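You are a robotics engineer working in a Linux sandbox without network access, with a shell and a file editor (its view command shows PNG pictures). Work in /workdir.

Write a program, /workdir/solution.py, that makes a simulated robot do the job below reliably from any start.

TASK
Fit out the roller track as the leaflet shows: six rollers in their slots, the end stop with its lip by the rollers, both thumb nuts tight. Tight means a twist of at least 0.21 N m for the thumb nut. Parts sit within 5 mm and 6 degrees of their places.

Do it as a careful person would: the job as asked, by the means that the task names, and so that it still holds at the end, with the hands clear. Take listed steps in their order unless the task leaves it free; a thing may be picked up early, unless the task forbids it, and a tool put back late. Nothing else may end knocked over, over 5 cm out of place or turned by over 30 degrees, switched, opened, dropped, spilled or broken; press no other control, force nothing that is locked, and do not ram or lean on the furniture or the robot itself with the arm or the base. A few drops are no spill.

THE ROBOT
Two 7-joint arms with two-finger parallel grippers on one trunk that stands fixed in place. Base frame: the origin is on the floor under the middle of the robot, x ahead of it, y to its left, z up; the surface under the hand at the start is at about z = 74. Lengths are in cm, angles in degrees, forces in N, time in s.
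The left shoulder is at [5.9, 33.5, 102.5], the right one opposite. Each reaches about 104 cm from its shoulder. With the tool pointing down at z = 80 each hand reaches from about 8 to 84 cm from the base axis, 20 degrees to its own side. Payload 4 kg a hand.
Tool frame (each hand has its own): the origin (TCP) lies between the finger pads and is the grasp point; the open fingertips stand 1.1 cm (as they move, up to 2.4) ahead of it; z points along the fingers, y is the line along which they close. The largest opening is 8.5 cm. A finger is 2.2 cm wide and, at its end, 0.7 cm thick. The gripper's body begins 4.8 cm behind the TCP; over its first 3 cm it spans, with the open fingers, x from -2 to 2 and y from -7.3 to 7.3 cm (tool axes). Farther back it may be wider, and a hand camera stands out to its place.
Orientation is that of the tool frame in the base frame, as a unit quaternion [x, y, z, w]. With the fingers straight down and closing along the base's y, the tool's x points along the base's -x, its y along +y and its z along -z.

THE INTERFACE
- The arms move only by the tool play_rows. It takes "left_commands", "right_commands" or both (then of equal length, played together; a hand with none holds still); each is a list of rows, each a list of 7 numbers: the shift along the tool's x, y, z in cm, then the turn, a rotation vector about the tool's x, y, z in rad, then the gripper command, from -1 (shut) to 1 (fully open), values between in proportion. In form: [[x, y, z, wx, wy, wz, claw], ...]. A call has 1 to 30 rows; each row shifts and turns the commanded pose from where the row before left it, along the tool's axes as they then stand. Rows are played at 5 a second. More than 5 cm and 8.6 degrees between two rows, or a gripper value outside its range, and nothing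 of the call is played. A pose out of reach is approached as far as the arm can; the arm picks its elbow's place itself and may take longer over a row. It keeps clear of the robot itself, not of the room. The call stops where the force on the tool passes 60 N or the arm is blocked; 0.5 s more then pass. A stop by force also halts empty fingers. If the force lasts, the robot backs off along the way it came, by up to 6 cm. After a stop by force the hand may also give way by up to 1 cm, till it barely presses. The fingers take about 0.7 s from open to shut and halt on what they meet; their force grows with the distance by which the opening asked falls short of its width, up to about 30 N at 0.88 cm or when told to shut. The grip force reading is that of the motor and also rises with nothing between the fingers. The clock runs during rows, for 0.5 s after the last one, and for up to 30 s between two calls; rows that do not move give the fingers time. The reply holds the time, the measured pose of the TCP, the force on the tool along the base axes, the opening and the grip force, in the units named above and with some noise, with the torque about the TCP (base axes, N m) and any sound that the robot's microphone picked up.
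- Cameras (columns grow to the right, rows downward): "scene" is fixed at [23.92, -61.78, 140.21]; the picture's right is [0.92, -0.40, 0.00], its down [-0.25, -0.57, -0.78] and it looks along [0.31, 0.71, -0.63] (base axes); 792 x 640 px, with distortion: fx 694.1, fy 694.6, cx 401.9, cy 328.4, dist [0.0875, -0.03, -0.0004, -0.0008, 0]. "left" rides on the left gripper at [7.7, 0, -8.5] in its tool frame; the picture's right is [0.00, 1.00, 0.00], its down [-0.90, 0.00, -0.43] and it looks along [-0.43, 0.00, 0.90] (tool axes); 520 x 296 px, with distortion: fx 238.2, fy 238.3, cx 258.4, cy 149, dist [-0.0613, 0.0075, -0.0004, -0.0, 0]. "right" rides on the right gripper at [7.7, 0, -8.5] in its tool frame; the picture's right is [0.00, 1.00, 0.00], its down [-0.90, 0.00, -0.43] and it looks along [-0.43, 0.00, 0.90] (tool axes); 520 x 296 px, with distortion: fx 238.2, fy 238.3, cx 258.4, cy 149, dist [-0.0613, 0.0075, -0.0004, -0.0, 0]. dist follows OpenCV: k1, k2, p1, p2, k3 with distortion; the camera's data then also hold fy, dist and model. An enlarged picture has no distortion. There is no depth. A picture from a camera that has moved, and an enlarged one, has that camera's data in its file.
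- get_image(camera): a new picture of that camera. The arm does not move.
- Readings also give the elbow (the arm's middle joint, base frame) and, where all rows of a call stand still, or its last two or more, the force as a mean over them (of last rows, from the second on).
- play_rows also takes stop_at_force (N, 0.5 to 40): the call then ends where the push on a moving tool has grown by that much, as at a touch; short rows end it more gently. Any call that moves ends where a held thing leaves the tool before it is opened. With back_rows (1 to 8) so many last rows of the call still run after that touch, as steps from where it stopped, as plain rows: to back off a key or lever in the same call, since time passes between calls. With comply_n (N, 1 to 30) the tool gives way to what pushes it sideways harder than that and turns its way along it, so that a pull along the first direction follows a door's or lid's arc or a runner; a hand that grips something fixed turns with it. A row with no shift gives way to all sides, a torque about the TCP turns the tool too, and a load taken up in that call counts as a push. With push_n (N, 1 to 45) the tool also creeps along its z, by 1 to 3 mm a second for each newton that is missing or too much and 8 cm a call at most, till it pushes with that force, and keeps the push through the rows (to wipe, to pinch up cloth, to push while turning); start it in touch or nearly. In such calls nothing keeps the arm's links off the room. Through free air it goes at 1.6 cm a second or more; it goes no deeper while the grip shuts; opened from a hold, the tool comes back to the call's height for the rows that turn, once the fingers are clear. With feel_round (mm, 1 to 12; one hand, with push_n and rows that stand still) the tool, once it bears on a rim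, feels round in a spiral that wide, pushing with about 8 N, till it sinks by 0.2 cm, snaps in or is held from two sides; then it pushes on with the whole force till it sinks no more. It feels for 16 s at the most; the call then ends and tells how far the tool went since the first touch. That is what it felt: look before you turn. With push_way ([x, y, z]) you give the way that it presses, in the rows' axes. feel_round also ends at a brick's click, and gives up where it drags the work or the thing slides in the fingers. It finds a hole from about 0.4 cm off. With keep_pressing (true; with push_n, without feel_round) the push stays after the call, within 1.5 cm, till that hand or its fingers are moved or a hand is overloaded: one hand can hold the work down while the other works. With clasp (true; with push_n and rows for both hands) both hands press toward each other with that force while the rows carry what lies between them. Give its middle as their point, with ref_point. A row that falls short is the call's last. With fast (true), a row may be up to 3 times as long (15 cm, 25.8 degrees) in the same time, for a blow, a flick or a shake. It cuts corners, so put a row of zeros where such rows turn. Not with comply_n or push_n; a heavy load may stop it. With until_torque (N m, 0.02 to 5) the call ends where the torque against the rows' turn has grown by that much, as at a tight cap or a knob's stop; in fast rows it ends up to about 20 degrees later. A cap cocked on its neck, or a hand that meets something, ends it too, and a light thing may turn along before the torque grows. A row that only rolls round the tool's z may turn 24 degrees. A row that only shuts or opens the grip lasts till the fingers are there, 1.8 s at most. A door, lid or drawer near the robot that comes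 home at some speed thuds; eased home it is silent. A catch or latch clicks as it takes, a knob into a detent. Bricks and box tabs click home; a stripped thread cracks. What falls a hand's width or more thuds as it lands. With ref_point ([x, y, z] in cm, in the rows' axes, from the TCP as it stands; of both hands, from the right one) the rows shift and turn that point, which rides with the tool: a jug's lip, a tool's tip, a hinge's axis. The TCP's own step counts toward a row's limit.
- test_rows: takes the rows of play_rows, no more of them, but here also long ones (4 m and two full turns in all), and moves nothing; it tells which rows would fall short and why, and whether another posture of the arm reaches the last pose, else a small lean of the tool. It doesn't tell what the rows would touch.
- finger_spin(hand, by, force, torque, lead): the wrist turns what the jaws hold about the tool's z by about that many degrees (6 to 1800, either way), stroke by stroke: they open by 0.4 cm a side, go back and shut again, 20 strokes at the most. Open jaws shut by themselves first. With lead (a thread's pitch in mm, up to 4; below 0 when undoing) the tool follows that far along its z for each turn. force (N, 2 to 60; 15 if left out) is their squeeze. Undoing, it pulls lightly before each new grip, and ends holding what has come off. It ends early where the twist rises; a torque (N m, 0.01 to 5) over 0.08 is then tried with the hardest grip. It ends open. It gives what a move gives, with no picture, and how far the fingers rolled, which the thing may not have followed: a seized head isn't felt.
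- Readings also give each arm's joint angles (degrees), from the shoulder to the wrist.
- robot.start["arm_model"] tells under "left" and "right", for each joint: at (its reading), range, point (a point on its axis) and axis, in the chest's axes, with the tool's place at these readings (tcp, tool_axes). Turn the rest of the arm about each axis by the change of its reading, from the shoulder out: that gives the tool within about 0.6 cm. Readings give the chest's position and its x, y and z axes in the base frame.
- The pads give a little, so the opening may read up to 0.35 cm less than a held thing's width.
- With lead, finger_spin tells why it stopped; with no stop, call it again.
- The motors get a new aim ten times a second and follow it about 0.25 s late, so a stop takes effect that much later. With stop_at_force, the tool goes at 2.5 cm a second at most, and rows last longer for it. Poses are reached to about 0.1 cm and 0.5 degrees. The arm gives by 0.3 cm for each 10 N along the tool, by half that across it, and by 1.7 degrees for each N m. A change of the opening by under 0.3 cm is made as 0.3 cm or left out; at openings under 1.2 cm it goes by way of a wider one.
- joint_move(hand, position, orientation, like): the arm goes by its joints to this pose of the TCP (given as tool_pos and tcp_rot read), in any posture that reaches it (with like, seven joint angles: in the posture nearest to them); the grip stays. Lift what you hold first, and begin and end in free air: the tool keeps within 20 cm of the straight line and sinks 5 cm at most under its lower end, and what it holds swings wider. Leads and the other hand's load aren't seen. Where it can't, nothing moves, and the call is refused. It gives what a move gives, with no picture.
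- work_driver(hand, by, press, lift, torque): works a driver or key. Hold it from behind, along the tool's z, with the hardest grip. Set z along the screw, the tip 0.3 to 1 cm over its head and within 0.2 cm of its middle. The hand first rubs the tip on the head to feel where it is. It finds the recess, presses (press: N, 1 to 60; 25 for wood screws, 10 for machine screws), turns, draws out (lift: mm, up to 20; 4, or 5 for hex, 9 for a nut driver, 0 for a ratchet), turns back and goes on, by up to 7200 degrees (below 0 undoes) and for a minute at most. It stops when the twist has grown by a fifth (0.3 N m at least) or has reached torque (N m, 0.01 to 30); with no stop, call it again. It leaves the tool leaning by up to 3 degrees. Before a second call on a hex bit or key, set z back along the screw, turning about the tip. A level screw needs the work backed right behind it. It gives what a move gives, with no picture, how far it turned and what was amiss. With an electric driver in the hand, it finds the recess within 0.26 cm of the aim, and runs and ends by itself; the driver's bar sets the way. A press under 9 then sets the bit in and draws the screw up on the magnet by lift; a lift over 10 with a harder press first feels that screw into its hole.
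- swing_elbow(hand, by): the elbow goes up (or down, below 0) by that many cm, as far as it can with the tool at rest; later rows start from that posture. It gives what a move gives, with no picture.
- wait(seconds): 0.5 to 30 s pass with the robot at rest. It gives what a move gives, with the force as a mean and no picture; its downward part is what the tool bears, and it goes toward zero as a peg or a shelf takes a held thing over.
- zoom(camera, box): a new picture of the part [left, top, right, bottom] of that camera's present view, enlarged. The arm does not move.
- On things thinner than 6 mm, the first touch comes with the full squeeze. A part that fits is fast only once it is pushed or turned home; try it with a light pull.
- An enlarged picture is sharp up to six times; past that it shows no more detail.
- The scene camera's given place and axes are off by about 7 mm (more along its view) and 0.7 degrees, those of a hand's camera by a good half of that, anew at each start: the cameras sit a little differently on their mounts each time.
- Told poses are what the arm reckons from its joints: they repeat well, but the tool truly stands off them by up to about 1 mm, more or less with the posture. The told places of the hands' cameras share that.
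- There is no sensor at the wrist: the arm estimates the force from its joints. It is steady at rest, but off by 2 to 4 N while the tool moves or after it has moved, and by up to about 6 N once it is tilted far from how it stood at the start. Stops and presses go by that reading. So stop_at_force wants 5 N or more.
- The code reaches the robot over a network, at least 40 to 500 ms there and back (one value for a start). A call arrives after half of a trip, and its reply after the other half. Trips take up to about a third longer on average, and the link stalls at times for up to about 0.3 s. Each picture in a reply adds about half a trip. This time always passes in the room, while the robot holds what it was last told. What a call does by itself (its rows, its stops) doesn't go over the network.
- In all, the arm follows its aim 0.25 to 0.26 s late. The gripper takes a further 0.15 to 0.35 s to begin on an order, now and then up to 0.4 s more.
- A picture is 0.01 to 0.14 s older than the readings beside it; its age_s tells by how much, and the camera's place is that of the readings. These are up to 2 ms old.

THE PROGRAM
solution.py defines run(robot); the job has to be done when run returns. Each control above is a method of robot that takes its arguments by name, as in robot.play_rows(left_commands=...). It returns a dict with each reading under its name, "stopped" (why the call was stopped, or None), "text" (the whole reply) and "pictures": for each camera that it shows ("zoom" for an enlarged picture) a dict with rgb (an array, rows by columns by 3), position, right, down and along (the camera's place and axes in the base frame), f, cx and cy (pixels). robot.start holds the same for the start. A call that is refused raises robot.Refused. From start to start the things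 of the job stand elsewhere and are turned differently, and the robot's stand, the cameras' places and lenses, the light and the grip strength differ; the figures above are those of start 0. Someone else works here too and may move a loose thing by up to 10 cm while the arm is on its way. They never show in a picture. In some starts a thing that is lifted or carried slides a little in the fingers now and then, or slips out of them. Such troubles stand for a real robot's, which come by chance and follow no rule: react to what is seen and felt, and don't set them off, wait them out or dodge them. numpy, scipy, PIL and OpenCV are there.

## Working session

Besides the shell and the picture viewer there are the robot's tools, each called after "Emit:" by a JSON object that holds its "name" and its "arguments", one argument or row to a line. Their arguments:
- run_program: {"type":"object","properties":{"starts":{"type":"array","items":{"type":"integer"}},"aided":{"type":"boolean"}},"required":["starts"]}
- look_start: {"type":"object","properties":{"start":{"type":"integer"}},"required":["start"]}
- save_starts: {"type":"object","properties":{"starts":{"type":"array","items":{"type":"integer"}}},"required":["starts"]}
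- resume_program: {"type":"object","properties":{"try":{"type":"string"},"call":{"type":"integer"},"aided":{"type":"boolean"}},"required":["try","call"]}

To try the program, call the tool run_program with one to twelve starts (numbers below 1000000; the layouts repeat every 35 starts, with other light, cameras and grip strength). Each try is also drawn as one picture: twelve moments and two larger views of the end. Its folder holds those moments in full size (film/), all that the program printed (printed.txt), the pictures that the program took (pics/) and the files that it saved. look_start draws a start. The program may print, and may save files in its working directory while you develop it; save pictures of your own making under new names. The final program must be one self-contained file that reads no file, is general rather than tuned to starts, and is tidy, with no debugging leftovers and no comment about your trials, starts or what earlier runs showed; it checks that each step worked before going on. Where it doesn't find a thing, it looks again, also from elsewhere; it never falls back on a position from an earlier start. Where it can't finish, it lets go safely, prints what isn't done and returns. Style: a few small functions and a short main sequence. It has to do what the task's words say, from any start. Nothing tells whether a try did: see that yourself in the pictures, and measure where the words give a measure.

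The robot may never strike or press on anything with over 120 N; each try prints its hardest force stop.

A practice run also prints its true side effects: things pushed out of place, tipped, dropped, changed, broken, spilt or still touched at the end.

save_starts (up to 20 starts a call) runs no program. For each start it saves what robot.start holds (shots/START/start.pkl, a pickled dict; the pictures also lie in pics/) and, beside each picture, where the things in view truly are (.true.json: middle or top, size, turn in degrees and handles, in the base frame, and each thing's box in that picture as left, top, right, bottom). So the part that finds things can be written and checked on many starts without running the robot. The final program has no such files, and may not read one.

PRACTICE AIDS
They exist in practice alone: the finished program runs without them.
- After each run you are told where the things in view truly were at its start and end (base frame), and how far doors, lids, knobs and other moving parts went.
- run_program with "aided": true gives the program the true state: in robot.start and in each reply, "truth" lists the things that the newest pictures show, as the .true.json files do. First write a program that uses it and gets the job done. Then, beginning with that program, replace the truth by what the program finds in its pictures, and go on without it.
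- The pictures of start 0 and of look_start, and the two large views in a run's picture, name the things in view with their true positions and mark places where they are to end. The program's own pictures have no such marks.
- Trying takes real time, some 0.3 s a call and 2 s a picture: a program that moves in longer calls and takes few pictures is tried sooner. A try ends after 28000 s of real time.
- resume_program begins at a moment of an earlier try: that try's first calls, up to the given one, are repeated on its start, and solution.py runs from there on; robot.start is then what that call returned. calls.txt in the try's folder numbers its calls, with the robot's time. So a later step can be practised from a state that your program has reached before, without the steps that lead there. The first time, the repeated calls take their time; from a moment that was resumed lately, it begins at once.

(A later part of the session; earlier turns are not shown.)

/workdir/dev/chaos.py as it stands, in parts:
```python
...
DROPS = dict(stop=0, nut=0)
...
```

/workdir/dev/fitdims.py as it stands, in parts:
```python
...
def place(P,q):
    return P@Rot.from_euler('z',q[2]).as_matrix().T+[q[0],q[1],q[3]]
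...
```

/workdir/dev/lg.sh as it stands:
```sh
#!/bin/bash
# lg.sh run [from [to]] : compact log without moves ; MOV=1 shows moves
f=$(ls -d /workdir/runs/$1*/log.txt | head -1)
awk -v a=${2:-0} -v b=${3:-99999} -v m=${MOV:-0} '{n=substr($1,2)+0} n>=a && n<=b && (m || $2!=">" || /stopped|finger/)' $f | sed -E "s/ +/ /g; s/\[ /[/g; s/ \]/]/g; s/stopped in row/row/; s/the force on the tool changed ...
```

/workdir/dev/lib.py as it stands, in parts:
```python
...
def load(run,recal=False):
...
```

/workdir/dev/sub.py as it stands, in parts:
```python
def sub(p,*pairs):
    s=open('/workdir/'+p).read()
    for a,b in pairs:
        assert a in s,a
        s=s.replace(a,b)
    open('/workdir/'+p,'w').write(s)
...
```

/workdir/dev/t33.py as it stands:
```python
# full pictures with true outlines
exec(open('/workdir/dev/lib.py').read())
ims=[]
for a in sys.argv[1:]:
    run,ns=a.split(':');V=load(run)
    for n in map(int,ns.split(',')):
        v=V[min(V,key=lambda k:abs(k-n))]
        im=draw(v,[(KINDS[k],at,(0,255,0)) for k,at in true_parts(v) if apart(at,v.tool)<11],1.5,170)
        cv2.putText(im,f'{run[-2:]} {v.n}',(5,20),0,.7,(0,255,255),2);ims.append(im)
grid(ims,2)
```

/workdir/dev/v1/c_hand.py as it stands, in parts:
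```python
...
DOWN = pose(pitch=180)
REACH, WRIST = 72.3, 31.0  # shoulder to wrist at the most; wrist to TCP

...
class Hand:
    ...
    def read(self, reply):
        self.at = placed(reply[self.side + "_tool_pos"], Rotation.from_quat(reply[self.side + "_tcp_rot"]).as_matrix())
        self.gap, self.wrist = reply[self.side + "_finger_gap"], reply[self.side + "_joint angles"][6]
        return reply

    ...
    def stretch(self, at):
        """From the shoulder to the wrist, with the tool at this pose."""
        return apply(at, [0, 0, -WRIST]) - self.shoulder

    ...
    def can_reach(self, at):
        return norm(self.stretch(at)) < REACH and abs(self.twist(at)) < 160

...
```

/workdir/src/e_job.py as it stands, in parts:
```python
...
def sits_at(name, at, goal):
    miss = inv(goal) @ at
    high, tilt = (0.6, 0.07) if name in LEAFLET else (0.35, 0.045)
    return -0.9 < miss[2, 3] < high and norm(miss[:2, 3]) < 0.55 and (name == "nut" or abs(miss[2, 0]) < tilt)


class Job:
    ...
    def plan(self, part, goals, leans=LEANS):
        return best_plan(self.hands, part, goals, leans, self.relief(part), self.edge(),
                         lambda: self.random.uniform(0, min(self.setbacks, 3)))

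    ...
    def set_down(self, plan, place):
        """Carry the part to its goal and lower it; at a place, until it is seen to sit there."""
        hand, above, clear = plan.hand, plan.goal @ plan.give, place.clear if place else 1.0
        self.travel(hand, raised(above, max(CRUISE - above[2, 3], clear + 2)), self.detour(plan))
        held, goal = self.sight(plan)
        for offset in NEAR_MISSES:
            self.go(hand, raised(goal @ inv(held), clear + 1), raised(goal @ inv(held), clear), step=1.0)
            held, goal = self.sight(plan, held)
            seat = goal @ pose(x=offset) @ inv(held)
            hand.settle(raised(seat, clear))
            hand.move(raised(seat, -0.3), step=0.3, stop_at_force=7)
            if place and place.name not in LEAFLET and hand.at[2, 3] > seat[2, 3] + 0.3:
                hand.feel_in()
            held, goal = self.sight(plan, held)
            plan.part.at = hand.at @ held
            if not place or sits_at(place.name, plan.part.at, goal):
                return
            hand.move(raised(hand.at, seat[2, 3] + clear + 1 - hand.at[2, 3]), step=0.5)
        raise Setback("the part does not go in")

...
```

```bash
cd /workdir; for r in 030 031; do W=170 dev/lg.sh $r | grep -v "survey track"; done
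```

```text
[24] loose stop [75.2 20.7 76.1 -87.5 -.2] nut [75.5 -1.2 74.9 . .] nut [72.1 -10.2 74.8 . .]
[24] PLAN stop left aside cost 14.1 take [75. 21. 79. 92. 0 .] give [42. -6. 77. 90. . -45.]
[28] measure stop [75.26 20.98 75.82 -87.57 -3.32 -89.86] sh .85 [.85 .85] ERR [.06 .28 -.17] -19.6 true [77.7, 20.8, 76.0] tilt 90
[30] measure stop [75.21 20.87 75.8 -87.58 -1.79 -89.63] sh .69 [.69 .69] ERR [.01 .18 -.18] -19.6 true [77.7, 20.8, 76.0] tilt 90
[32] gripping stop gap .4 ERR [.05 .19 -.26] -19.5 true [77.7, 20.8, 76.0] tilt 90
[34] sight stop slip [.08 -.03 -.06 .25 -.01 .09] goal [-.08 . . -.02] miss [.08 -7.84 7.88 .31] sh [.68 .68 .68 .93] ERR [.04 .01 -.11] -2.1 true [45.5, -5.9, 88.4] tilt
[35] SETBACK in sight the part has slipped out
[35] SETBACK in set_down the part has slipped out
[60] loose stop [46.2 -5.9 74. -88.4 .] nut [75.5 -1.2 75. . .] nut [72.1 -10.1 74.8 . .]
[60] PLAN stop right final cost 21.6 take [48. -6. 78. 92. . -8.] give [60. -7. 83. -180. 0 .]
[63] measure stop [46.26 -5.78 73.99 -88.37 .06 .33] sh .91 [.91 .91] ERR [.04 .02 -.01] .6 true [46.2, -5.8, 76.5] tilt 0
[65] measure stop [46.24 -5.79 73.97 -88.44 .05 .21] sh .84 [.84 .84] ERR [.03 .01 -.03] .6 true [46.2, -5.8, 76.5] tilt 0
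[67] gripping stop gap .4 ERR [.04 .02 -.02] .6 true [46.2, -5.8, 76.5] tilt 0
[69] sight stop slip [.03 -.02 -.01 -.15 .18 .04] goal [-.05 .03 . .06] miss [-.03 -.2 4.96 -.41] sh [.91 .91 .91 .9] ERR [-.02 .03 -.04] .0 true [60.0, -9.0, 86.5] tilt 
[71] sight stop slip [.02 -.01 -.03 -.21 .09 .02] goal [-.04 -.03 . .03] miss [.03 .08 2.19 -.31] sh [.84 .85 .75 .77] ERR [.05 .04 -.01] -.0 true [60.0, -8.8, 83.7] tilt
[74] sight stop slip [.05 -.02 -.01 -.23 -.02 .03] goal [-.02 .01 . .03] miss [.11 .05 .02 .02] sh [.88 .88 .88 .58] ERR [.07 .06 .02] .6 true [60.1, -8.8, 81.5] tilt 0
[77] measure stop [60.16 -8.7 78.99 .44 -.04 .08] sh .94 [.94 .94] ERR [.06 .09 -.01] .4 true [60.1, -8.8, 81.5] tilt 0
[77] released stop off [.09 .1 -.01 .43 -.04 .08] ERR [.06 .09 -.01] .4 true [60.1, -8.8, 81.5] tilt 0
[77] END cpu 50
[24] loose stop [73.2 8.8 75.7 96.8 .2] nut [71.9 -16.3 74.9 . .] nut [45.4 -2.8 74.9 . .]
[24] PLAN stop left aside cost 21.3 take [74. 15. 78. 97. -13. 4.] give [43. 19. 78. 86. -13. -39.]
[28] measure stop [73.14 8.79 75.7 96.84 .13 127.83] sh .88 [.88 .88] ERR [-.1 -.07 -.14] -.2 true [75.2, 9.1, 74.3] tilt 128
[30] measure stop [73.2 8.79 75.72 96.81 -.09 127.66] sh .87 [.87 .87] ERR [-.04 -.07 -.11] -.2 true [75.2, 9.1, 74.3] tilt 128
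[32] gripping stop gap .41 ERR [-.05 -.06 -.13] -.2 true [75.2, 9.1, 74.3] tilt 128
[34] sight stop slip [.02 0 -.12 .02 .78 .02] goal [-.03 -.03 . .02] miss [. 7.18 7.58 -.08] sh [.97 .97 .89 .94] ERR [-.02 -.07 -.08] -.6 true [47.9, 12.2, 87.5] tilt 52
[36] sight stop slip [. . -.12 .07 .77 .02] goal [.01 .01 . .03] miss [.04 6.99 7.46 -.1] sh [.98 .98 .89 .95] ERR [.04 . .01] -.7 true [47.9, 12.2, 87.2] tilt 52
[43] sight stop slip [.02 -.03 -.11 .02 .8 .02] goal [.01 -.02 . .01] miss [-.17 5.08 6.17 -.32] sh [.95 .96 .88 .66] ERR [. -.05 -.02] -1.5 true [48.2, 12.0, 84.9] tilt 
[45] released stop off [-.19 5.07 6.17 -.37 -.31 3.15] ERR [. -.05 -.02] -1.5 true [48.2, 12.0, 84.9] tilt 53
[69] loose stop [46.4 13.4 75.9 86. .] nut [45.4 -2.8 74.9 . .] nut [71.9 -16.3 74.9 . .]
[69] PLAN stop left aside cost 15.1 take [47. 7. 78. 86. 1. 11.] give [37. 9. 78. 90. 0 -40.]
[73] measure stop [46.42 13.55 75.75 86.02 .25 124.59] sh .71 [.71 .71] ERR [-.03 0 -.07] .0 true [48.5, 13.4, 74.4] tilt 125
[75] measure stop [46.42 13.5 75.87 85.86 -.08 124.54] sh .74 [.74 .74] ERR [-.02 -.05 .05] -.1 true [48.5, 13.4, 74.4] tilt 125
[77] gripping stop gap .41 ERR [-.03 -.06 -.] -.0 true [48.5, 13.4, 74.4] tilt 125
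[79] sight stop slip [-.08 .01 . .12 0 -.01] goal [.02 0 . .02] miss [.15 8.15 6.71 .17] sh [.64 .64 .52 .72] ERR [.07 .11 -.11] .1 true [40.5, 15.2, 87.8] tilt 50
[81] sight stop slip [-.06 .02 . .18 .01 -.01] goal [.03 0 . .03] miss [0 .73 .65 .02] sh [.61 .61 .54 .72] ERR [.09 .06 -.07] -.9 true [40.6, 15.1, 78.2] tilt 50
[84] sight stop slip [-.26 .01 -.01 .1 -.13 .03] goal [.1 .01 . .05] miss [.12 .01 -.14 .07] sh [.57 .63 .47 .84] ERR [.13 .2 -.04] .1 true [40.5, 15.1, 77.1] tilt 49
[86] released stop off [.14 -.06 -.06 .13 .11 -.3] ERR [.13 .2 -.04] .1 true [40.5, 15.1, 77.1] tilt 49
[110] loose stop [37.8 15.1 73.9 88.6 .2] nut [71.9 -16.3 74.9 . .] nut [45.4 -2.8 74.9 . .]
[110] PLAN stop right final cost 13.7 take [36. 15. 78. -91. 0 -2.] give [60. -7. 83. 180. . .]
[113] measure stop [38.02 15.08 73.91 89.25 .3 -1.35] sh .77 [.76 .77] ERR [.06 -.01 -.09] .2 true [37.9, 15.1, 76.5] tilt 0
[115] measure stop [37.95 15.11 73.77 88.77 .37 -.84] sh .86 [.86 .86] ERR [.01 .03 -.23] -.2 true [37.9, 15.1, 76.5] tilt 0
[117] gripping stop gap .41 ERR [.01 .02 -.14] -.3 true [37.9, 15.1, 76.5] tilt 0
[119] sight stop slip [0 .02 -.09 .28 .42 -.04] goal [.04 -.07 . .01] miss [.06 .09 5.41 -.54] sh [.95 .95 .95 .91] ERR [.03 -.03 -.09] -.3 true [60.0, -8.8, 87.0] tilt 1
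[121] sight stop slip [-.04 .02 -.11 .21 .44 -.05] goal [.01 -.04 . -.01] miss [. .01 2.2 -.1] sh [.8 .81 .8 .8] ERR [-.03 .01 .] -.6 true [60.0, -8.9, 83.7] tilt 1
[124] > play_r r 10 {saf: 7} t=801.2 [60. -7.04 82.99 180. .34 .46] gap .41 F [.5, -.1, -.7] Tz .04 q7 -42.4 {'stopped': "row 10 (right hand): F was asked; the commanded 
[125] sight stop slip [.01 .03 -.12 .28 .33 -.08] goal [.08 -.01 . .01] miss [-.04 .01 -.04 .13] sh [.82 .83 .5 .68] ERR [. .04 -.04] -.3 true [60.0, -8.9, 81.5] tilt 0
[128] measure stop [59.91 -8.9 78.96 -.04 .05 -.] sh .93 [.93 .93] ERR [-.09 0 -.04] -.0 true [60.0, -8.9, 81.5] tilt 0
[128] released stop off [-.05 -.05 -.04 -.01 .05 -.] ERR [-.09 0 -.04] -.0 true [60.0, -8.9, 81.5] tilt 0
[128] END cpu 121
```

```bash
cd /workdir; MOV=1 W=260 dev/lg.sh 030 32 38 | grep ">"; echo; MOV=1 W=260 dev/lg.sh 031 32 46 | grep ">"; python3 dev/t33.py 030:34 031:34,36,43
```

```text
[32] > play_r l 2 t=487.1 [75.46 20.94 78.4 92.75 -.88 -.59] gap .4 F [-.3, -.7, 1.3] Tz .09 q7 63.7 
[33] > play_r l 18 t=491.8 [42.07 -5.81 88.48 90. .17 -44.72] gap .4 F [.2, -1.8, -.7] Tz .32 q7 -44.1 
[35] > play_r l 13 t=496.0 [42.12 -5.69 78.45 90.26 -.06 -44.9] gap .0 F [-1.2, -1.8, 1.4] Tz .29 q7 -63.9 
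[36] > play_r l 2 t=497.6 [42.11 -5.72 78.43 90.26 -.06 -44.9] gap 1.2 F [-1.4, -2.1, .6] Tz .35 q7 -63.9 
[37] > play_r l 8 t=500.0 [42.07 -5.72 88.54 90.09 -.21 -44.97] gap 1.2 F [-1.9, -2.7, -1.2] Tz .43 q7 -45.3 
[38] > play_r l 2 t=502.2 [42.07 -5.73 88.52 90.09 -.21 -44.97] gap 8.52 F [-1.9, -2.8, -1.2] Tz .46 q7 -45.4 

[32] > play_r l 2 t=547.4 [73.96 15.26 78.48 97.67 -12.48 4.05] gap .41 F [-1.2, .6, 5.9] Tz -.05 q7 62.4 
[33] > play_r l 15 t=553.4 [44.54 18.54 88.01 85.78 -12.94 -36.91] gap .41 F [-.5, -1.9, -1.7] Tz .09 q7 -52.4 
[35] > play_r l 12 t=555.1 [44.61 18.6 87.79 85.78 -13.02 -36.99] gap .41 F [.7, -1.0, -.4] Tz .06 q7 -43.8 
[37] > play_r l 11 t=556.9 [44.57 18.49 87.55 85.78 -12.94 -36.91] gap .41 F [-.9, -2.2, -.2] Tz .19 q7 -35.6 
[38] > play_r l 10 t=558.0 [44.7 18.54 87.24 85.87 -12.82 -36.98] gap .41 F [-2.0, -1.2, .6] Tz .09 q7 -34.5 
[39] > play_r l 10 t=559.0 [44.68 18.42 86.94 85.7 -12.96 -36.88] gap .41 F [-.7, -.8, 1.4] Tz .02 q7 -34.5 
[40] > play_r l 10 t=560.0 [44.7 18.43 86.65 85.79 -12.67 -36.8] gap .41 F [-.2, -1.8, .2] Tz .13 q7 -34.4 
[41] > play_r l 30 {saf: 7} t=561.5 [44.77 18.34 86.1 85.79 -12.67 -36.8] gap .41 F [-.3, -1.5, -.5] Tz .15 q7 -34.7 
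[42] > play_r l 3 {saf: 7} t=563.1 [44.84 18.35 85.56 85.8 -12.4 -36.23] gap .41 F [-.7, -1.6, .3] Tz .2 q7 -33.7 
[44] > play_r l 2 t=565.9 [44.85 18.34 85.57 85.8 -12.4 -36.23] gap 1.09 F [-1.1, -1.8, .8] Tz .16 q7 -33.7 
[45] > play_r l 7 t=567.0 [44.85 18.35 85.57 85.8 -12.4 -36.23] gap 1.09 F [-1.1, -1.8, .8] Tz .16 q7 -33.7 
[46] > play_r l 3 t=568.4 [44.82 18.34 88.55 85.8 -12.4 -36.38] gap 1.09 F [-.9, -1.2, .4] Tz .01 q7 -29.7 
```

View /workdir/dev/a.png

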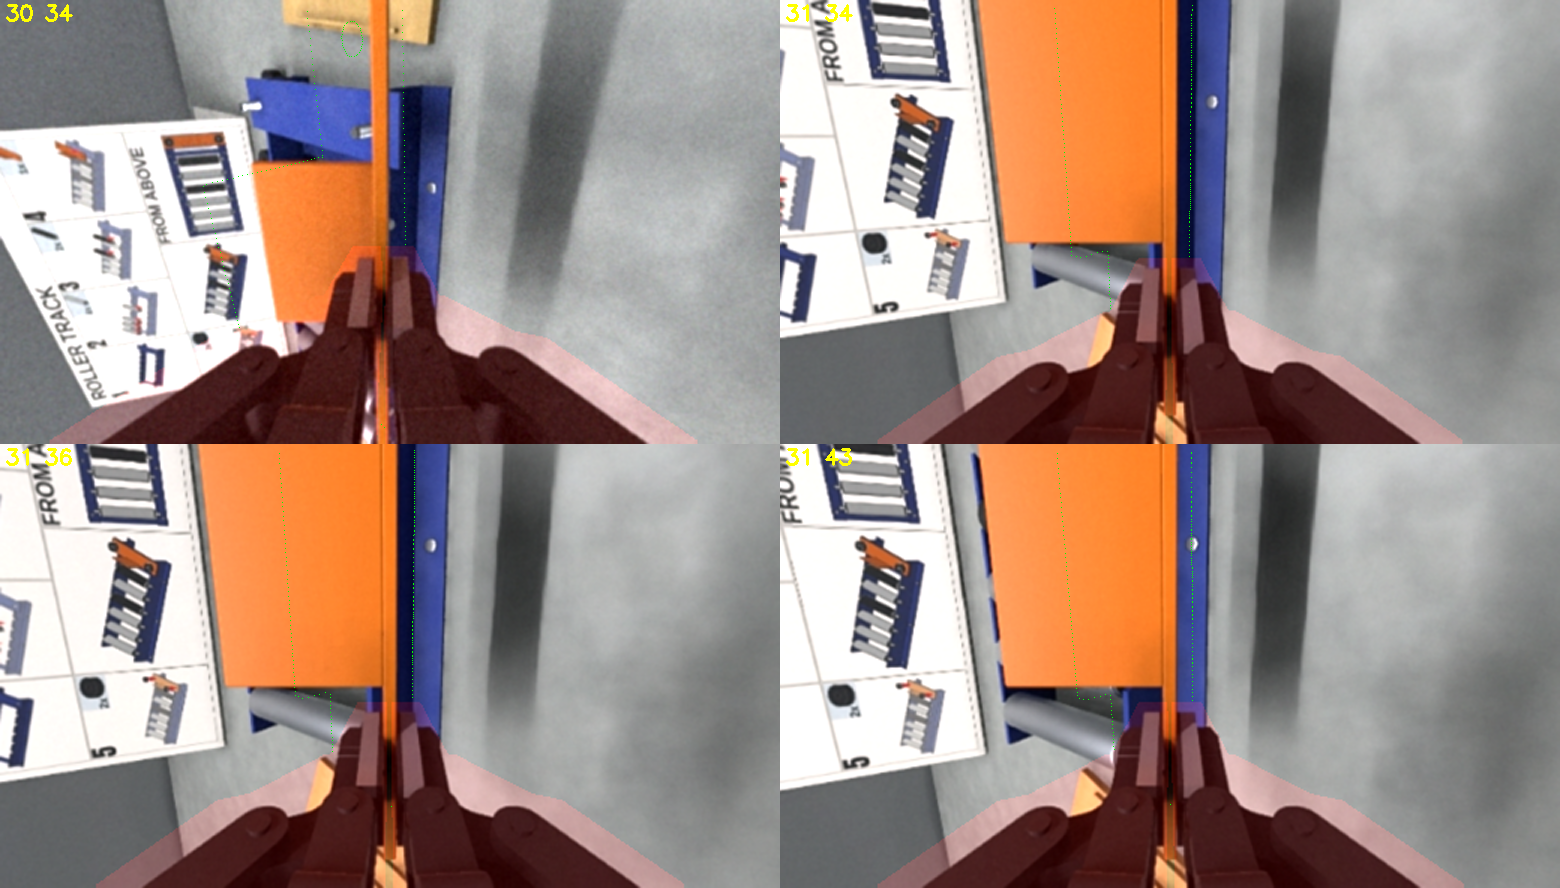

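```bash
cd /workdir; python3 - <<'E'
import pickle,numpy as np
d=pickle.load(open('runs/031_start70/log.pkl','rb'))
for p in d['pics']:
    if p['n'] in (30,34,36,43,79,81): print(p['n'],p['state']['left_joint angles'],p['state']['left_elbow'],p['state']['left_tool_pos'],p['state'].get('stopped'))
d=pickle.load(open('runs/030_start74/log.pkl','rb'))
for p in d['pics']:
    if p['n'] in (34,): print(p['n'],p['state']['left_joint angles'],p['state']['left_elbow'],p['state']['left_tool_pos'])
s=pickle.load(open('shots/0/start.pkl','rb'))
print(s['arm_model']['left'])
E
ls runs/031_start70; cat runs/031_start70/printed.txt | head
```

```text
30 [-0.1, 77.9, -51.9, 27.0, 37.5, 84.7, 62.7] [47.0, 33.9, 111.82] [73.95, 15.65, 79.46] None
34 [-23.0, 32.7, -60.4, 144.8, 128.8, 39.4, -52.4] [26.11, 42.51, 138.2] [44.54, 18.54, 88.01] None
36 [-27.7, 41.3, -71.7, 144.8, 121.7, 49.7, -43.8] [29.8, 46.61, 134.49] [44.61, 18.6, 87.79] None
43 [-27.1, 63.4, -86.2, 144.9, 116.7, 74.8, -33.7] [38.7, 50.99, 121.9] [44.84, 18.35, 85.56] None
79 [22.3, 36.2, -58.4, 136.6, 91.3, 67.2, -58.3] [28.89, 24.5, 136.7] [37.19, 9.03, 88.19] None
81 [32.0, 55.1, -46.7, 139.5, 108.5, 75.9, -77.9] [35.4, 15.49, 126.9] [37.32, 8.89, 78.57] None
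34 [58.4, 36.7, -16.1, 111.2, 79.9, 52.1, -44.1] [19.61, 12.0, 136.3] [42.07, -5.81, 88.48]
{'at': [-11.6, 19.38, -49.46, 86.9, 14.82, 80.51, 141.28], 'range': [[-175.0, 175.0], [-126.0, 126.0], [-175.0, 175.0], [2.0, 145.0], [-175.0, 175.0], [-117.0, 117.0], [-175.0, 175.0]], 'point': [[6.0, 33.0, -12.84], [5.89, 33.53, 0.0], [12.6, 35.56, 19.85], [19.08, 36.46, 39.85], [34.76, 23.11, 36.59], [42.91, 16.57, 34.84], [42.9, 16.55, 18.1]], 'axis': [[0.0, 0.0, -1.0], [-0.2011, 0.9796, 0.0], [0.3251, 0.0668, 0.9433], [0.5714, 0.7809, -0.2522], [0.77, -0.6165, -0.1644], [0.625, 0.7806, 0.0001], [0.0005, -0.0002, -1.0]], 'slides': [False, False, False, False, False, False, False], 'tcp': [42.91, 16.55, 3.89], 'tool_axes': [[-1.0, -0.0007, -0.0005], [-0.0007, 1.0, -0.0002], [0.0005, -0.0002, -1.0]]}
calls.txt
film
film.png
log.pkl
log.txt
pics
printed.txt
solution.py
```

```bash
cd /workdir; python3 - <<'E'
exec(open('/workdir/dev/sub.py').read())
sub('src/c_hand.py',("REACH, WRIST = 72.3, 31.0  # shoulder to wrist at the most; wrist to TCP","FOLDED, REACH, WRIST = 30.0, 72.3, 31.0  # shoulder to wrist at the least and at the most; wrist to TCP"),
("return norm(self.stretch(at)) < REACH and abs","return FOLDED < norm(self.stretch(at)) < REACH and abs"))
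sub('src/e_job.py',("if not place or sits_at(place.name, plan.part.at, goal):","if sits_at(plan.part.name, plan.part.at, goal):"),
('"""Carry the part to its goal and lower it; at a place, until it is seen to sit there."""','"""Carry the part to its goal and lower it, until it is seen to sit there."""'))
E
cat > dev/e_drop2.py <<'E'
DROPS.update(stop=1, nut=1)
_LIMIT = 500
E
dev/build.sh dev/chaos.py dev/e_drop2.py dev/tail.py
```

```text
(no output)
```

Emit:
{"name": "run_program", "arguments": {
  "starts": [200,201,202,203,204,205,206,207],
  "aided": true
}}

```text
start 200: the program ran to its end; ended at 1125 s after 409 calls; force stops 0; side effects: none; picture: runs/032_start200/film.png
truly, at the start (base frame, cm): steel roller middle [49.5, -27.0, 76.3], turned 56.0 degrees; steel roller middle [52.8, 41.1, 76.3], turned 96.0 degrees; steel roller middle [46.0, -32.2, 76.3], turned 56.0 degrees; rubber roller middle [53.4, 34.9, 76.3], turned 96.0 degrees; steel roller middle [54.1, 28.8, 76.3], turned 96.0 degrees; rubber roller middle [52.9, -21.8, 76.3], turned 56.0 degrees; end stop middle [74.0, 13.3, 76.5], turned -10.0 degrees; thumb nut middle [74.9, -18.3, 74.8], turned -108.0 degrees; thumb nut middle [72.2, -5.3, 74.8], turned -33.0 degrees; roller board middle [49.5, -27.0, 74.6], turned -124.0 degrees; roller board middle [53.4, 34.9, 74.6], turned -84.0 degrees
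truly, at the end (base frame, cm): steel roller middle [60.0, -2.0, 78.0], turned 90.0 degrees; steel roller middle [60.1, 13.0, 78.0], turned 90.0 degrees; steel roller middle [60.0, 8.0, 78.0], turned 90.0 degrees; rubber roller middle [60.0, 3.0, 78.0], turned 90.0 degrees; steel roller middle [60.1, 18.0, 78.0], turned 90.0 degrees; rubber roller middle [60.1, -6.9, 78.0], turned 90.0 degrees; end stop middle [60.1, -13.8, 81.5], turned -90.0 degrees; roller board middle [49.4, -27.0, 74.6], turned -124.0 degrees; address label middle [54.5, 57.5, 81.5], turned -90.0 degrees; roller board middle [53.5, 34.9, 74.6], turned -84.0 degrees; label feeder middle [58.6, 57.5, 77.7], turned -90.0 degrees; roller track leaflet middle [91.7, 3.8, 87.3], turned -90.0 degrees
truly, parts that move: teal mailer right inner wall turns from 90 (shut) to 0 (open) degrees: 0 at the start, 0 to 0 on the way, 0 at the end; teal mailer right wall top turns from 90 (shut) to 0 (open) degrees: 0 at the start, 0 to 0 on the way, 0 at the end; teal mailer right back ear turns from 90 (shut) to 0 (open) degrees: 0 at the start, 0 to 0 on the way, 0 at the end
stop: the hand was stopped on its way
nut: the hand was stopped on its way
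nut: no such part is in sight and within reach
nut: no such part is in sight and within reach
nut: no such part is in sight and within reach
nut: no such part is in sight and within reach
Traceback (most recent call last):
  File "solution.py", line 1102, in run
    _run(LOG)
    ~~~~^^^^^
  File "solution.py", line 991, in run
    job.fit_part(place)
    ~~~~~~~~~~~~^^^^^^^
  File "solution.py", line 978, in fit_part
    if self.bring(place):
       ~~~~~~~~~~^^^^^^^
  File "solution.py", line 1083, in _limited
    if j.setbacks >= 4 or LOG.n > 260 + _LIMIT: raise RuntimeError('too many setbacks')
                                                ^^^^^^^^^^^^^^^^^^^^^^^^^^^^^^^^^^^^^^^
RuntimeError: too many setbacks

start 201: the program ran to its end; ended at 1140 s after 373 calls; force stops 0; side effects: none; picture: runs/032_start201/film.png
truly, at the start (base frame, cm): steel roller middle [56.2, -25.7, 76.3], turned 97.0 degrees; steel roller middle [63.3, 47.4, 76.3], turned 101.0 degrees; steel roller middle [56.9, -31.9, 76.3], turned 97.0 degrees; rubber roller middle [64.5, 41.3, 76.3], turned 101.0 degrees; steel roller middle [65.7, 35.2, 76.3], turned 101.0 degrees; rubber roller middle [55.4, -19.6, 76.3], turned 97.0 degrees; end stop middle [75.2, 18.9, 76.5], turned 7.0 degrees; thumb nut middle [60.4, 9.1, 74.8], turned -131.0 degrees; thumb nut middle [73.6, -8.2, 74.8], turned 5.0 degrees; roller board middle [56.2, -25.7, 74.6], turned -83.0 degrees; tape hub middle [55.3, -40.6, 76.4], turned 90.0 degrees; hub board middle [60.0, -46.0, 74.6], turned -90.0 degrees; tape hub middle [64.7, -46.0, 76.4], turned 90.0 degrees; roller board middle [64.5, 41.3, 74.6], turned -79.0 degrees; tape hub middle [55.3, -51.4, 76.4], turned 90.0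 degrees
truly, at the end (base frame, cm): steel roller middle [60.0, 13.0, 78.0], turned 90.0 degrees; steel roller middle [60.1, 18.0, 78.0], turned 90.0 degrees; steel roller middle [60.1, 3.0, 78.0], turned 90.0 degrees; rubber roller middle [59.9, -2.0, 78.0], turned 90.0 degrees; steel roller middle [59.9, 23.1, 78.0], turned 90.0 degrees; rubber roller middle [60.0, 8.0, 78.0], turned 90.0 degrees; end stop middle [60.0, -8.8, 81.5], turned -90.0 degrees; thumb nut middle [67.6, -8.8, 80.2], turned 126.0 degrees; thumb nut middle [52.4, -8.8, 80.2], turned 6.0 degrees; tape hub middle [55.3, -40.6, 76.4], turned 90.0 degrees; tape hub middle [55.3, -51.4, 76.4], turned 90.0 degrees; address label middle [54.5, 62.5, 81.5], turned -90.0 degrees; hub board middle [60.0, -46.0, 74.6], turned -90.0 degrees; roller board middle [56.2, -25.7, 74.6], turned -83.0 degrees; tape hub middle [64.7, -46.0, 76.4], turned 90.0 degrees; roller board middle [64.5, 41.3, 74.6], turned -79.0 degrees
truly, parts that move: teal mailer right inner wall turns from 90 (shut) to 0 (open) degrees: 0 at the start, 0 to 0 on the way, 0 at the end; teal mailer right wall top turns from 90 (shut) to 0 (open) degrees: 0 at the start, 0 to 0 on the way, 0 at the end; teal mailer right outer wall turns from 90 (shut) to 0 (open) degrees: -0 at the start, -0 to -0 on the way, -0 at the end; teal mailer right back ear turns from 90 (shut) to 0 (open) degrees: 0 at the start, 0 to 0 on the way, 0 at the end; teal mailer right lid wing turns from 90 (shut) to 0 (open) degrees: 0 at the start, 0 to 0 on the way, 0 at the end
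steel: the part is not where it was
stop: the hand was stopped on its way
nut: the hand was stopped on its way

start 202: the program ran to its end; ended at 641 s after 384 calls; force stops 0; side effects: none; picture: runs/032_start202/film.png
truly, at the start (base frame, cm): steel roller middle [61.5, -17.8, 76.3], turned 66.0 degrees; steel roller middle [56.5, 50.7, 76.3], turned 99.0 degrees; steel roller middle [59.0, -23.5, 76.3], turned 66.0 degrees; rubber roller middle [57.5, 44.6, 76.3], turned 99.0 degrees; steel roller middle [58.5, 38.5, 76.3], turned 99.0 degrees; rubber roller middle [63.9, -12.2, 76.3], turned 66.0 degrees; end stop middle [72.1, 32.7, 76.5], turned -2.0 degrees; thumb nut middle [58.1, 5.4, 74.8], turned -177.0 degrees; thumb nut middle [59.8, 13.5, 74.8], turned -57.0 degrees; roller board middle [61.5, -17.8, 74.6], turned -114.0 degrees; tape hub middle [55.3, -35.6, 76.4], turned 90.0 degrees; roller board middle [57.5, 44.6, 74.6], turned -81.0 degrees; hub board middle [60.0, -41.0, 74.6], turned -90.0 degrees
truly, at the end (base frame, cm): steel roller middle [61.5, -17.8, 76.3], turned 66.0 degrees; steel roller middle [56.5, 50.7, 76.3], turned 99.0 degrees; steel roller middle [59.0, -23.5, 76.3], turned 66.0 degrees; rubber roller middle [57.5, 44.6, 76.3], turned 99.0 degrees; steel roller middle [58.5, 38.5, 76.3], turned 99.0 degrees; rubber roller middle [63.9, -12.2, 76.3], turned 66.0 degrees; end stop middle [72.1, 32.7, 76.5], turned -2.0 degrees; thumb nut middle [58.1, 5.4, 74.8], turned -177.0 degrees; thumb nut middle [59.7, 13.5, 74.8], turned -59.0 degrees; roller board middle [61.5, -17.8, 74.6], turned -114.0 degrees; roller board middle [57.5, 44.6, 74.6], turned -81.0 degrees; roller track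 leaflet middle [88.6, 18.0, 87.3], turned -83.0 degrees; address label middle [54.5, 67.5, 81.5], turned -90.0 degrees; label feeder middle [58.6, 67.5, 77.7], turned -90.0 degrees
steel: the fingers met something
steel: the part does not go in
steel: the part does not go in
steel: the part does not go in
Traceback (most recent call last):
  File "solution.py", line 1102, in run
    _run(LOG)
    ~~~~^^^^^
  File "solution.py", line 991, in run
    job.fit_part(place)
    ~~~~~~~~~~~~^^^^^^^
  File "solution.py", line 978, in fit_part
    if self.bring(place):
       ~~~~~~~~~~^^^^^^^
  File "solution.py", line 1083, in _limited
    if j.setbacks >= 4 or LOG.n > 260 + _LIMIT: raise RuntimeError('too many setbacks')
                                                ^^^^^^^^^^^^^^^^^^^^^^^^^^^^^^^^^^^^^^^
RuntimeError: too many setbacks

start 203: the program ran to its end; ended at 1295 s after 484 calls; force stops 0; side effects: none; picture: runs/032_start203/film.png
truly, at the start (base frame, cm): steel roller middle [73.7, -26.6, 76.3], turned 102.0 degrees; steel roller middle [66.5, 43.5, 76.3], turned 105.0 degrees; steel roller middle [75.0, -32.7, 76.3], turned 102.0 degrees; rubber roller middle [68.1, 37.5, 76.3], turned 105.0 degrees; steel roller middle [69.7, 31.5, 76.3], turned 105.0 degrees; rubber roller middle [72.4, -20.6, 76.3], turned 102.0 degrees; end stop middle [78.5, 15.1, 76.5], turned 3.0 degrees; thumb nut middle [81.7, -0.4, 74.8], turned -25.0 degrees; thumb nut middle [68.0, -4.0, 74.8], turned 40.0 degrees; tape hub middle [60.3, -45.6, 76.4], turned 90.0 degrees; roller board middle [73.7, -26.6, 74.6], turned -78.0 degrees; roller board middle [68.1, 37.5, 74.6], turned -75.0 degrees; hub board middle [65.0, -51.0, 74.6], turned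 -90.0 degrees; tape hub middle [60.3, -56.4, 76.4], turned 90.0 degrees; tape hub middle [69.7, -51.0, 76.4], turned 90.0 degrees; address label middle [59.5, 57.5, 81.5], turned -90.0 degrees
truly, at the end (base frame, cm): steel roller middle [64.9, 8.0, 78.0], turned 90.0 degrees; steel roller middle [64.9, 13.0, 78.0], turned 90.0 degrees; steel roller middle [65.1, -2.0, 78.0], turned 90.0 degrees; rubber roller middle [65.0, 3.0, 78.0], turned 90.0 degrees; steel roller middle [65.1, 18.1, 78.0], turned 90.0 degrees; rubber roller middle [65.0, -7.0, 78.0], turned 90.0 degrees; end stop middle [65.1, -13.9, 81.5], turned -90.0 degrees; thumb nut middle [72.6, -13.8, 80.2], turned -43.0 degrees; thumb nut middle [50.2, -13.7, 75.5], turned 90.0 degrees; roller track leaflet middle [96.3, 4.9, 87.3], turned -89.0 degrees; roller board middle [73.7, -26.6, 74.6], turned -78.0 degrees; address label middle [59.5, 57.5, 81.5], turned -90.0 degrees; teal mailer right inner wall middle [42.3, 64.2, 74.1], turned to 0.0 degrees (shut 90.0, open 0.0); teal mailer right wall top middle [42.3, 67.4, 74.1], turned to 0.0 degrees (shut 90.0, open 0.0); label feeder middle [63.6, 57.5, 77.7], turned -90.0 degrees; teal mailer right outer wall middle [42.3, 70.7, 74.1], turned to -0.0 degrees (shut 90.0, open 0.0)
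truly, parts that move: teal mailer right inner wall turns from 90 (shut) to 0 (open) degrees: 0 at the start, 0 to 0 on the way, 0 at the end; teal mailer right wall top turns from 90 (shut) to 0 (open) degrees: 0 at the start, 0 to 0 on the way, 0 at the end; teal mailer right outer wall turns from 90 (shut) to 0 (open) degrees: -0 at the start, -0 to -0 on the way, -0 at the end; teal mailer right front ear turns from 90 (shut) to 0 (open) degrees: -0 at the start, -0 to -0 on the way, -0 at the end; teal mailer right back ear turns from 90 (shut) to 0 (open) degrees: 0 at the start, 0 to 0 on the way, 0 at the end
stop: the hand was stopped on its way
nut: the hand was stopped on its way
nut: the part is not where it was
nut: the fingers met something
nut: the fingers met something
nut: the fingers met something
nut: the fingers met something
Traceback (most recent call last):
  File "solution.py", line 1102, in run
    _run(LOG)
    ~~~~^^^^^
  File "solution.py", line 991, in run
    job.fit_part(place)
    ~~~~~~~~~~~~^^^^^^^
  File "solution.py", line 978, in fit_part
    if self.bring(place):
       ~~~~~~~~~~^^^^^^^
  File "solution.py", line 1083, in _limited
    if j.setbacks >= 4 or LOG.n > 260 + _LIMIT: raise RuntimeError('too many setbacks')
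                                                ^^^^^^^^^^^^^^^^^^^^^^^^^^^^^^^^^^^^^^^
RuntimeError: too many setbacks

start 204: the program ran to its end; ended at 1195 s after 413 calls; force stops 0; side effects: none; picture: runs/032_start204/film.png
truly, at the start (base frame, cm): steel roller middle [53.9, -23.3, 76.3], turned 96.0 degrees; steel roller middle [47.6, 43.6, 76.3], turned 86.0 degrees; steel roller middle [54.6, -29.4, 76.3], turned 96.0 degrees; rubber roller middle [47.2, 37.4, 76.3], turned 86.0 degrees; steel roller middle [46.8, 31.2, 76.3], turned 86.0 degrees; rubber roller middle [53.2, -17.1, 76.3], turned 96.0 degrees; end stop middle [75.0, 18.6, 76.5], turned -177.0 degrees; thumb nut middle [77.5, -6.5, 74.8], turned -41.0 degrees; thumb nut middle [66.9, -21.2, 74.8], turned -100.0 degrees; roller board middle [53.9, -23.3, 74.6], turned -84.0 degrees; tape hub middle [55.3, -40.6, 76.4], turned 90.0 degrees; roller board middle [47.2, 37.4, 74.6], turned -94.0 degrees; hub board middle [60.0, -46.0, 74.6], turned -90.0 degrees; tape hub middle [64.7, -46.0, 76.4], turned 90.0 degrees; tape hub middle [55.3, -51.4, 76.4], turned 90.0 degrees
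truly, at the end (base frame, cm): steel roller middle [60.0, 13.0, 78.0], turned 90.0 degrees; steel roller middle [59.9, 18.0, 78.0], turned 90.0 degrees; steel roller middle [60.0, 3.0, 78.0], turned 90.0 degrees; rubber roller middle [60.0, 8.0, 78.0], turned 90.0 degrees; steel roller middle [60.0, 23.0, 78.0], turned 90.0 degrees; rubber roller middle [60.0, -2.0, 78.0], turned 90.0 degrees; end stop middle [60.0, -8.9, 81.5], turned -90.0 degrees; thumb nut middle [52.4, -8.8, 80.2], turned -69.0 degrees; thumb nut middle [67.6, -8.8, 80.2], turned -79.0 degrees; roller board middle [47.2, 37.4, 74.6], turned -94.0 degrees; tape hub middle [55.3, -40.6, 76.4], turned 90.0 degrees; tape hub middle [55.3, -51.4, 76.4], turned 90.0 degrees; address label middle [54.6, 62.5, 81.5], turned -90.0 degrees; hub board middle [60.0, -46.0, 74.6], turned -90.0 degrees; roller board middle [53.9, -23.3, 74.6], turned -84.0 degrees; tape hub middle [64.7, -46.0, 76.4], turned 90.0 degrees
truly, parts that move: teal mailer right inner wall turns from 90 (shut) to 0 (open) degrees: 0 at the start, 0 to 0 on the way, 0 at the end; teal mailer right wall top turns from 90 (shut) to 0 (open) degrees: 0 at the start, 0 to 0 on the way, 0 at the end; teal mailer right outer wall turns from 90 (shut) to 0 (open) degrees: -0 at the start, -0 to -0 on the way, -0 at the end; teal mailer right back ear turns from 90 (shut) to 0 (open) degrees: 0 at the start, 0 to 0 on the way, 0 at the end
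stop: the hand was stopped on its way
nut: the part is not where it was
nut: the hand was stopped on its way

start 205: the program ran to its end; ended at 635 s after 273 calls; force stops 0; side effects: none; picture: runs/032_start205/film.png
truly, at the start (base frame, cm): steel roller middle [53.5, -23.0, 76.3], turned 98.0 degrees; steel roller middle [56.2, 46.2, 76.3], turned 106.0 degrees; steel roller middle [54.3, -29.1, 76.3], turned 98.0 degrees; rubber roller middle [57.9, 40.2, 76.3], turned 106.0 degrees; steel roller middle [59.6, 34.3, 76.3], turned 106.0 degrees; rubber roller middle [52.6, -16.8, 76.3], turned 98.0 degrees; end stop middle [73.7, 22.8, 76.5], turned 4.0 degrees; thumb nut middle [58.1, 8.0, 74.8], turned -43.0 degrees; thumb nut middle [74.4, -3.2, 74.8], turned -8.0 degrees; roller board middle [53.5, -23.0, 74.6], turned -82.0 degrees; tape hub middle [55.3, -40.6, 76.4], turned 90.0 degrees; roller board middle [57.9, 40.2, 74.6], turned -74.0 degrees; hub board middle [60.0, -46.0, 74.6], turned -90.0 degrees; tape hub middle [64.7, -46.0, 76.4], turned 90.0 degrees; tape hub middle [55.3, -51.4, 76.4], turned 90.0 degrees
truly, at the end (base frame, cm): steel roller middle [60.1, 13.0, 78.0], turned 90.0 degrees; steel roller middle [60.0, 18.0, 78.0], turned 90.0 degrees; steel roller middle [60.1, 3.0, 78.0], turned 90.0 degrees; rubber roller middle [60.1, 8.0, 78.0], turned 90.0 degrees; steel roller middle [59.9, 23.1, 78.0], turned 90.0 degrees; rubber roller middle [60.0, -1.9, 78.0], turned 90.0 degrees; end stop middle [73.0, 16.7, 76.5], turned 5.0 degrees; thumb nut middle [45.5, -2.9, 74.8], turned -58.0 degrees; roller board middle [53.5, -23.0, 74.6], turned -82.0 degrees; roller track leaflet middle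 [89.0, -3.9, 87.3], turned -88.0 degrees; address label middle [54.5, 62.5, 81.5], turned -90.0 degrees; roller board middle [57.9, 40.2, 74.6], turned -74.0 degrees; label feeder middle [58.6, 62.5, 77.7], turned -90.0 degrees; teal mailer right inner wall middle [37.3, 69.2, 74.1], turned to 0.0 degrees (shut 90.0, open 0.0); teal mailer right wall top middle [37.3, 72.4, 74.1], turned to 0.0 degrees (shut 90.0, open 0.0); tape hub middle [55.3, -40.6, 76.4], turned 90.0 degrees
truly, parts that move: teal mailer right inner wall turns from 90 (shut) to 0 (open) degrees: 0 at the start, 0 to 0 on the way, 0 at the end; teal mailer right lid wing turns from 90 (shut) to 0 (open) degrees: 0 at the start, 0 to 0 on the way, 0 at the end; teal mailer right wall top turns from 90 (shut) to 0 (open) degrees: 0 at the start, 0 to 0 on the way, 0 at the end
stop: the part is not where it was
stop: no such part is in sight and within reach
stop: the part is not where it was
stop: no such part is in sight and within reach
Traceback (most recent call last):
  File "solution.py", line 1102, in run
    _run(LOG)
    ~~~~^^^^^
  File "solution.py", line 991, in run
    job.fit_part(place)
    ~~~~~~~~~~~~^^^^^^^
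  File "solution.py", line 978, in fit_part
    if self.bring(place):
       ~~~~~~~~~~^^^^^^^
  File "solution.py", line 1083, in _limited
    if j.setbacks >= 4 or LOG.n > 260 + _LIMIT: raise RuntimeError('too many setbacks')
                                                ^^^^^^^^^^^^^^^^^^^^^^^^^^^^^^^^^^^^^^^
RuntimeError: too many setbacks

start 206: the program ran to its end; ended at 1325 s after 433 calls; force stops 0; side effects: none; picture: runs/032_start206/film.png
truly, at the start (base frame, cm): steel roller middle [56.6, -27.9, 76.3], turned 90.0 degrees; steel roller middle [59.7, 42.7, 76.3], turned 85.0 degrees; steel roller middle [56.6, -34.1, 76.3], turned 90.0 degrees; rubber roller middle [59.2, 36.5, 76.3], turned 85.0 degrees; steel roller middle [58.7, 30.3, 76.3], turned 85.0 degrees; rubber roller middle [56.6, -21.7, 76.3], turned 90.0 degrees; end stop middle [80.5, 9.5, 76.5], turned -9.0 degrees; thumb nut middle [67.1, 6.9, 74.8], turned 103.0 degrees; thumb nut middle [71.9, -20.5, 74.8], turned 62.0 degrees; roller board middle [59.2, 36.5, 74.6], turned -95.0 degrees; roller board middle [56.6, -27.9, 74.6], turned -90.0 degrees; tape hub middle [60.3, -45.6, 76.4], turned 90.0 degrees; tape hub middle [60.3, -56.4, 76.4], turned 90.0 degrees; hub board middle [65.0, -51.0, 74.6], turned -90.0 degrees
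truly, at the end (base frame, cm): steel roller middle [65.0, 8.1, 78.0], turned 90.0 degrees; steel roller middle [65.0, 13.0, 78.0], turned 90.0 degrees; steel roller middle [65.1, -2.0, 78.0], turned 90.0 degrees; rubber roller middle [65.0, -7.0, 78.0], turned 90.0 degrees; steel roller middle [65.1, 18.0, 78.0], turned 90.0 degrees; rubber roller middle [65.0, 3.0, 78.0], turned 90.0 degrees; end stop middle [64.9, -13.8, 81.5], turned -90.0 degrees; thumb nut middle [57.4, -13.8, 80.2], turned -10.0 degrees; thumb nut middle [72.6, -13.8, 80.2], turned -23.0 degrees; address label middle [59.5, 57.5, 81.5], turned -90.0 degrees; tape hub middle [60.3, -45.6, 76.4], turned 90.0 degrees; roller board middle [59.2, 36.5, 74.6], turned -95.0 degrees; teal mailer right inner wall middle [42.3, 64.2, 74.1], turned to 0.0 degrees (shut 90.0, open 0.0); roller board middle [56.6, -28.0, 74.6], turned -90.0 degrees; tape hub middle [60.3, -56.4, 76.4], turned 90.0 degrees; teal mailer right wall top middle [42.3, 67.4, 74.1], turned to 0.0 degrees (shut 90.0, open 0.0)
truly, parts that move: teal mailer right inner wall turns from 90 (shut) to 0 (open) degrees: 0 at the start, 0 to 0 on the way, 0 at the end; teal mailer right wall top turns from 90 (shut) to 0 (open) degrees: 0 at the start, 0 to 0 on the way, 0 at the end; teal mailer right outer wall turns from 90 (shut) to 0 (open) degrees: -0 at the start, -0 to -0 on the way, -0 at the end; teal mailer right back ear turns from 90 (shut) to 0 (open) degrees: 0 at the start, 0 to 0 on the way, 0 at the end; teal mailer right lid wing turns from 90 (shut) to 0 (open) degrees: 0 at the start, 0 to 0 on the way, 0 at the end
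steel: the part is not where it was
stop: the hand was stopped on its way
nut: the hand was stopped on its way
nut: the part is not where it was
nut: the part is not where it was
nut: the part is not where it was

start 207: the program ran to its end; ended at 992 s after 296 calls; force stops 0; side effects: none; picture: runs/032_start207/film.png
truly, at the start (base frame, cm): steel roller middle [50.7, -22.0, 76.3], turned 69.0 degrees; steel roller middle [67.0, 44.5, 76.3], turned 70.0 degrees; steel roller middle [48.5, -27.8, 76.3], turned 69.0 degrees; rubber roller middle [64.9, 38.7, 76.3], turned 70.0 degrees; steel roller middle [62.8, 32.8, 76.3], turned 70.0 degrees; rubber roller middle [52.9, -16.2, 76.3], turned 69.0 degrees; end stop middle [75.0, 12.9, 76.5], turned 19.0 degrees; thumb nut middle [77.2, -1.6, 74.8], turned -54.0 degrees; thumb nut middle [73.2, -16.1, 74.8], turned -29.0 degrees; roller board middle [50.7, -22.0, 74.6], turned -111.0 degrees; tape hub middle [55.3, -40.6, 76.4], turned 90.0 degrees; hub board middle [60.0, -46.0, 74.6], turned -90.0 degrees; tape hub middle [64.7, -46.0, 76.4], turned 90.0 degrees; tape hub middle [55.3, -51.4, 76.4], turned 90.0 degrees
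truly, at the end (base frame, cm): steel roller middle [60.1, 3.0, 78.0], turned 90.0 degrees; steel roller middle [60.0, 18.0, 78.0], turned 90.0 degrees; steel roller middle [60.1, 13.0, 78.0], turned 90.0 degrees; rubber roller middle [59.9, -2.0, 78.0], turned 90.0 degrees; steel roller middle [60.0, 23.0, 78.0], turned 90.0 degrees; rubber roller middle [60.1, 8.0, 78.0], turned 90.0 degrees; end stop middle [59.9, -8.9, 81.5], turned -90.0 degrees; thumb nut middle [52.4, -8.8, 80.2], turned -105.0 degrees; tape hub middle [55.3, -40.6, 76.4], turned 90.0 degrees; tape hub middle [55.3, -51.4, 76.4], turned 90.0 degrees; address label middle [54.6, 62.5, 81.5], turned -90.0 degrees; hub board middle [60.0, -46.0, 74.6], turned -90.0 degrees; roller board middle [50.7, -22.0, 74.6], turned -111.0 degrees; tape hub middle [64.7, -46.0, 76.4], turned 90.0 degrees; label feeder middle [58.6, 62.5, 77.7], turned -90.0 degrees; roller board middle [64.9, 38.6, 74.6], turned -110.0 degrees
stop: the hand was stopped on its way
nut: the hand was stopped on its way
```

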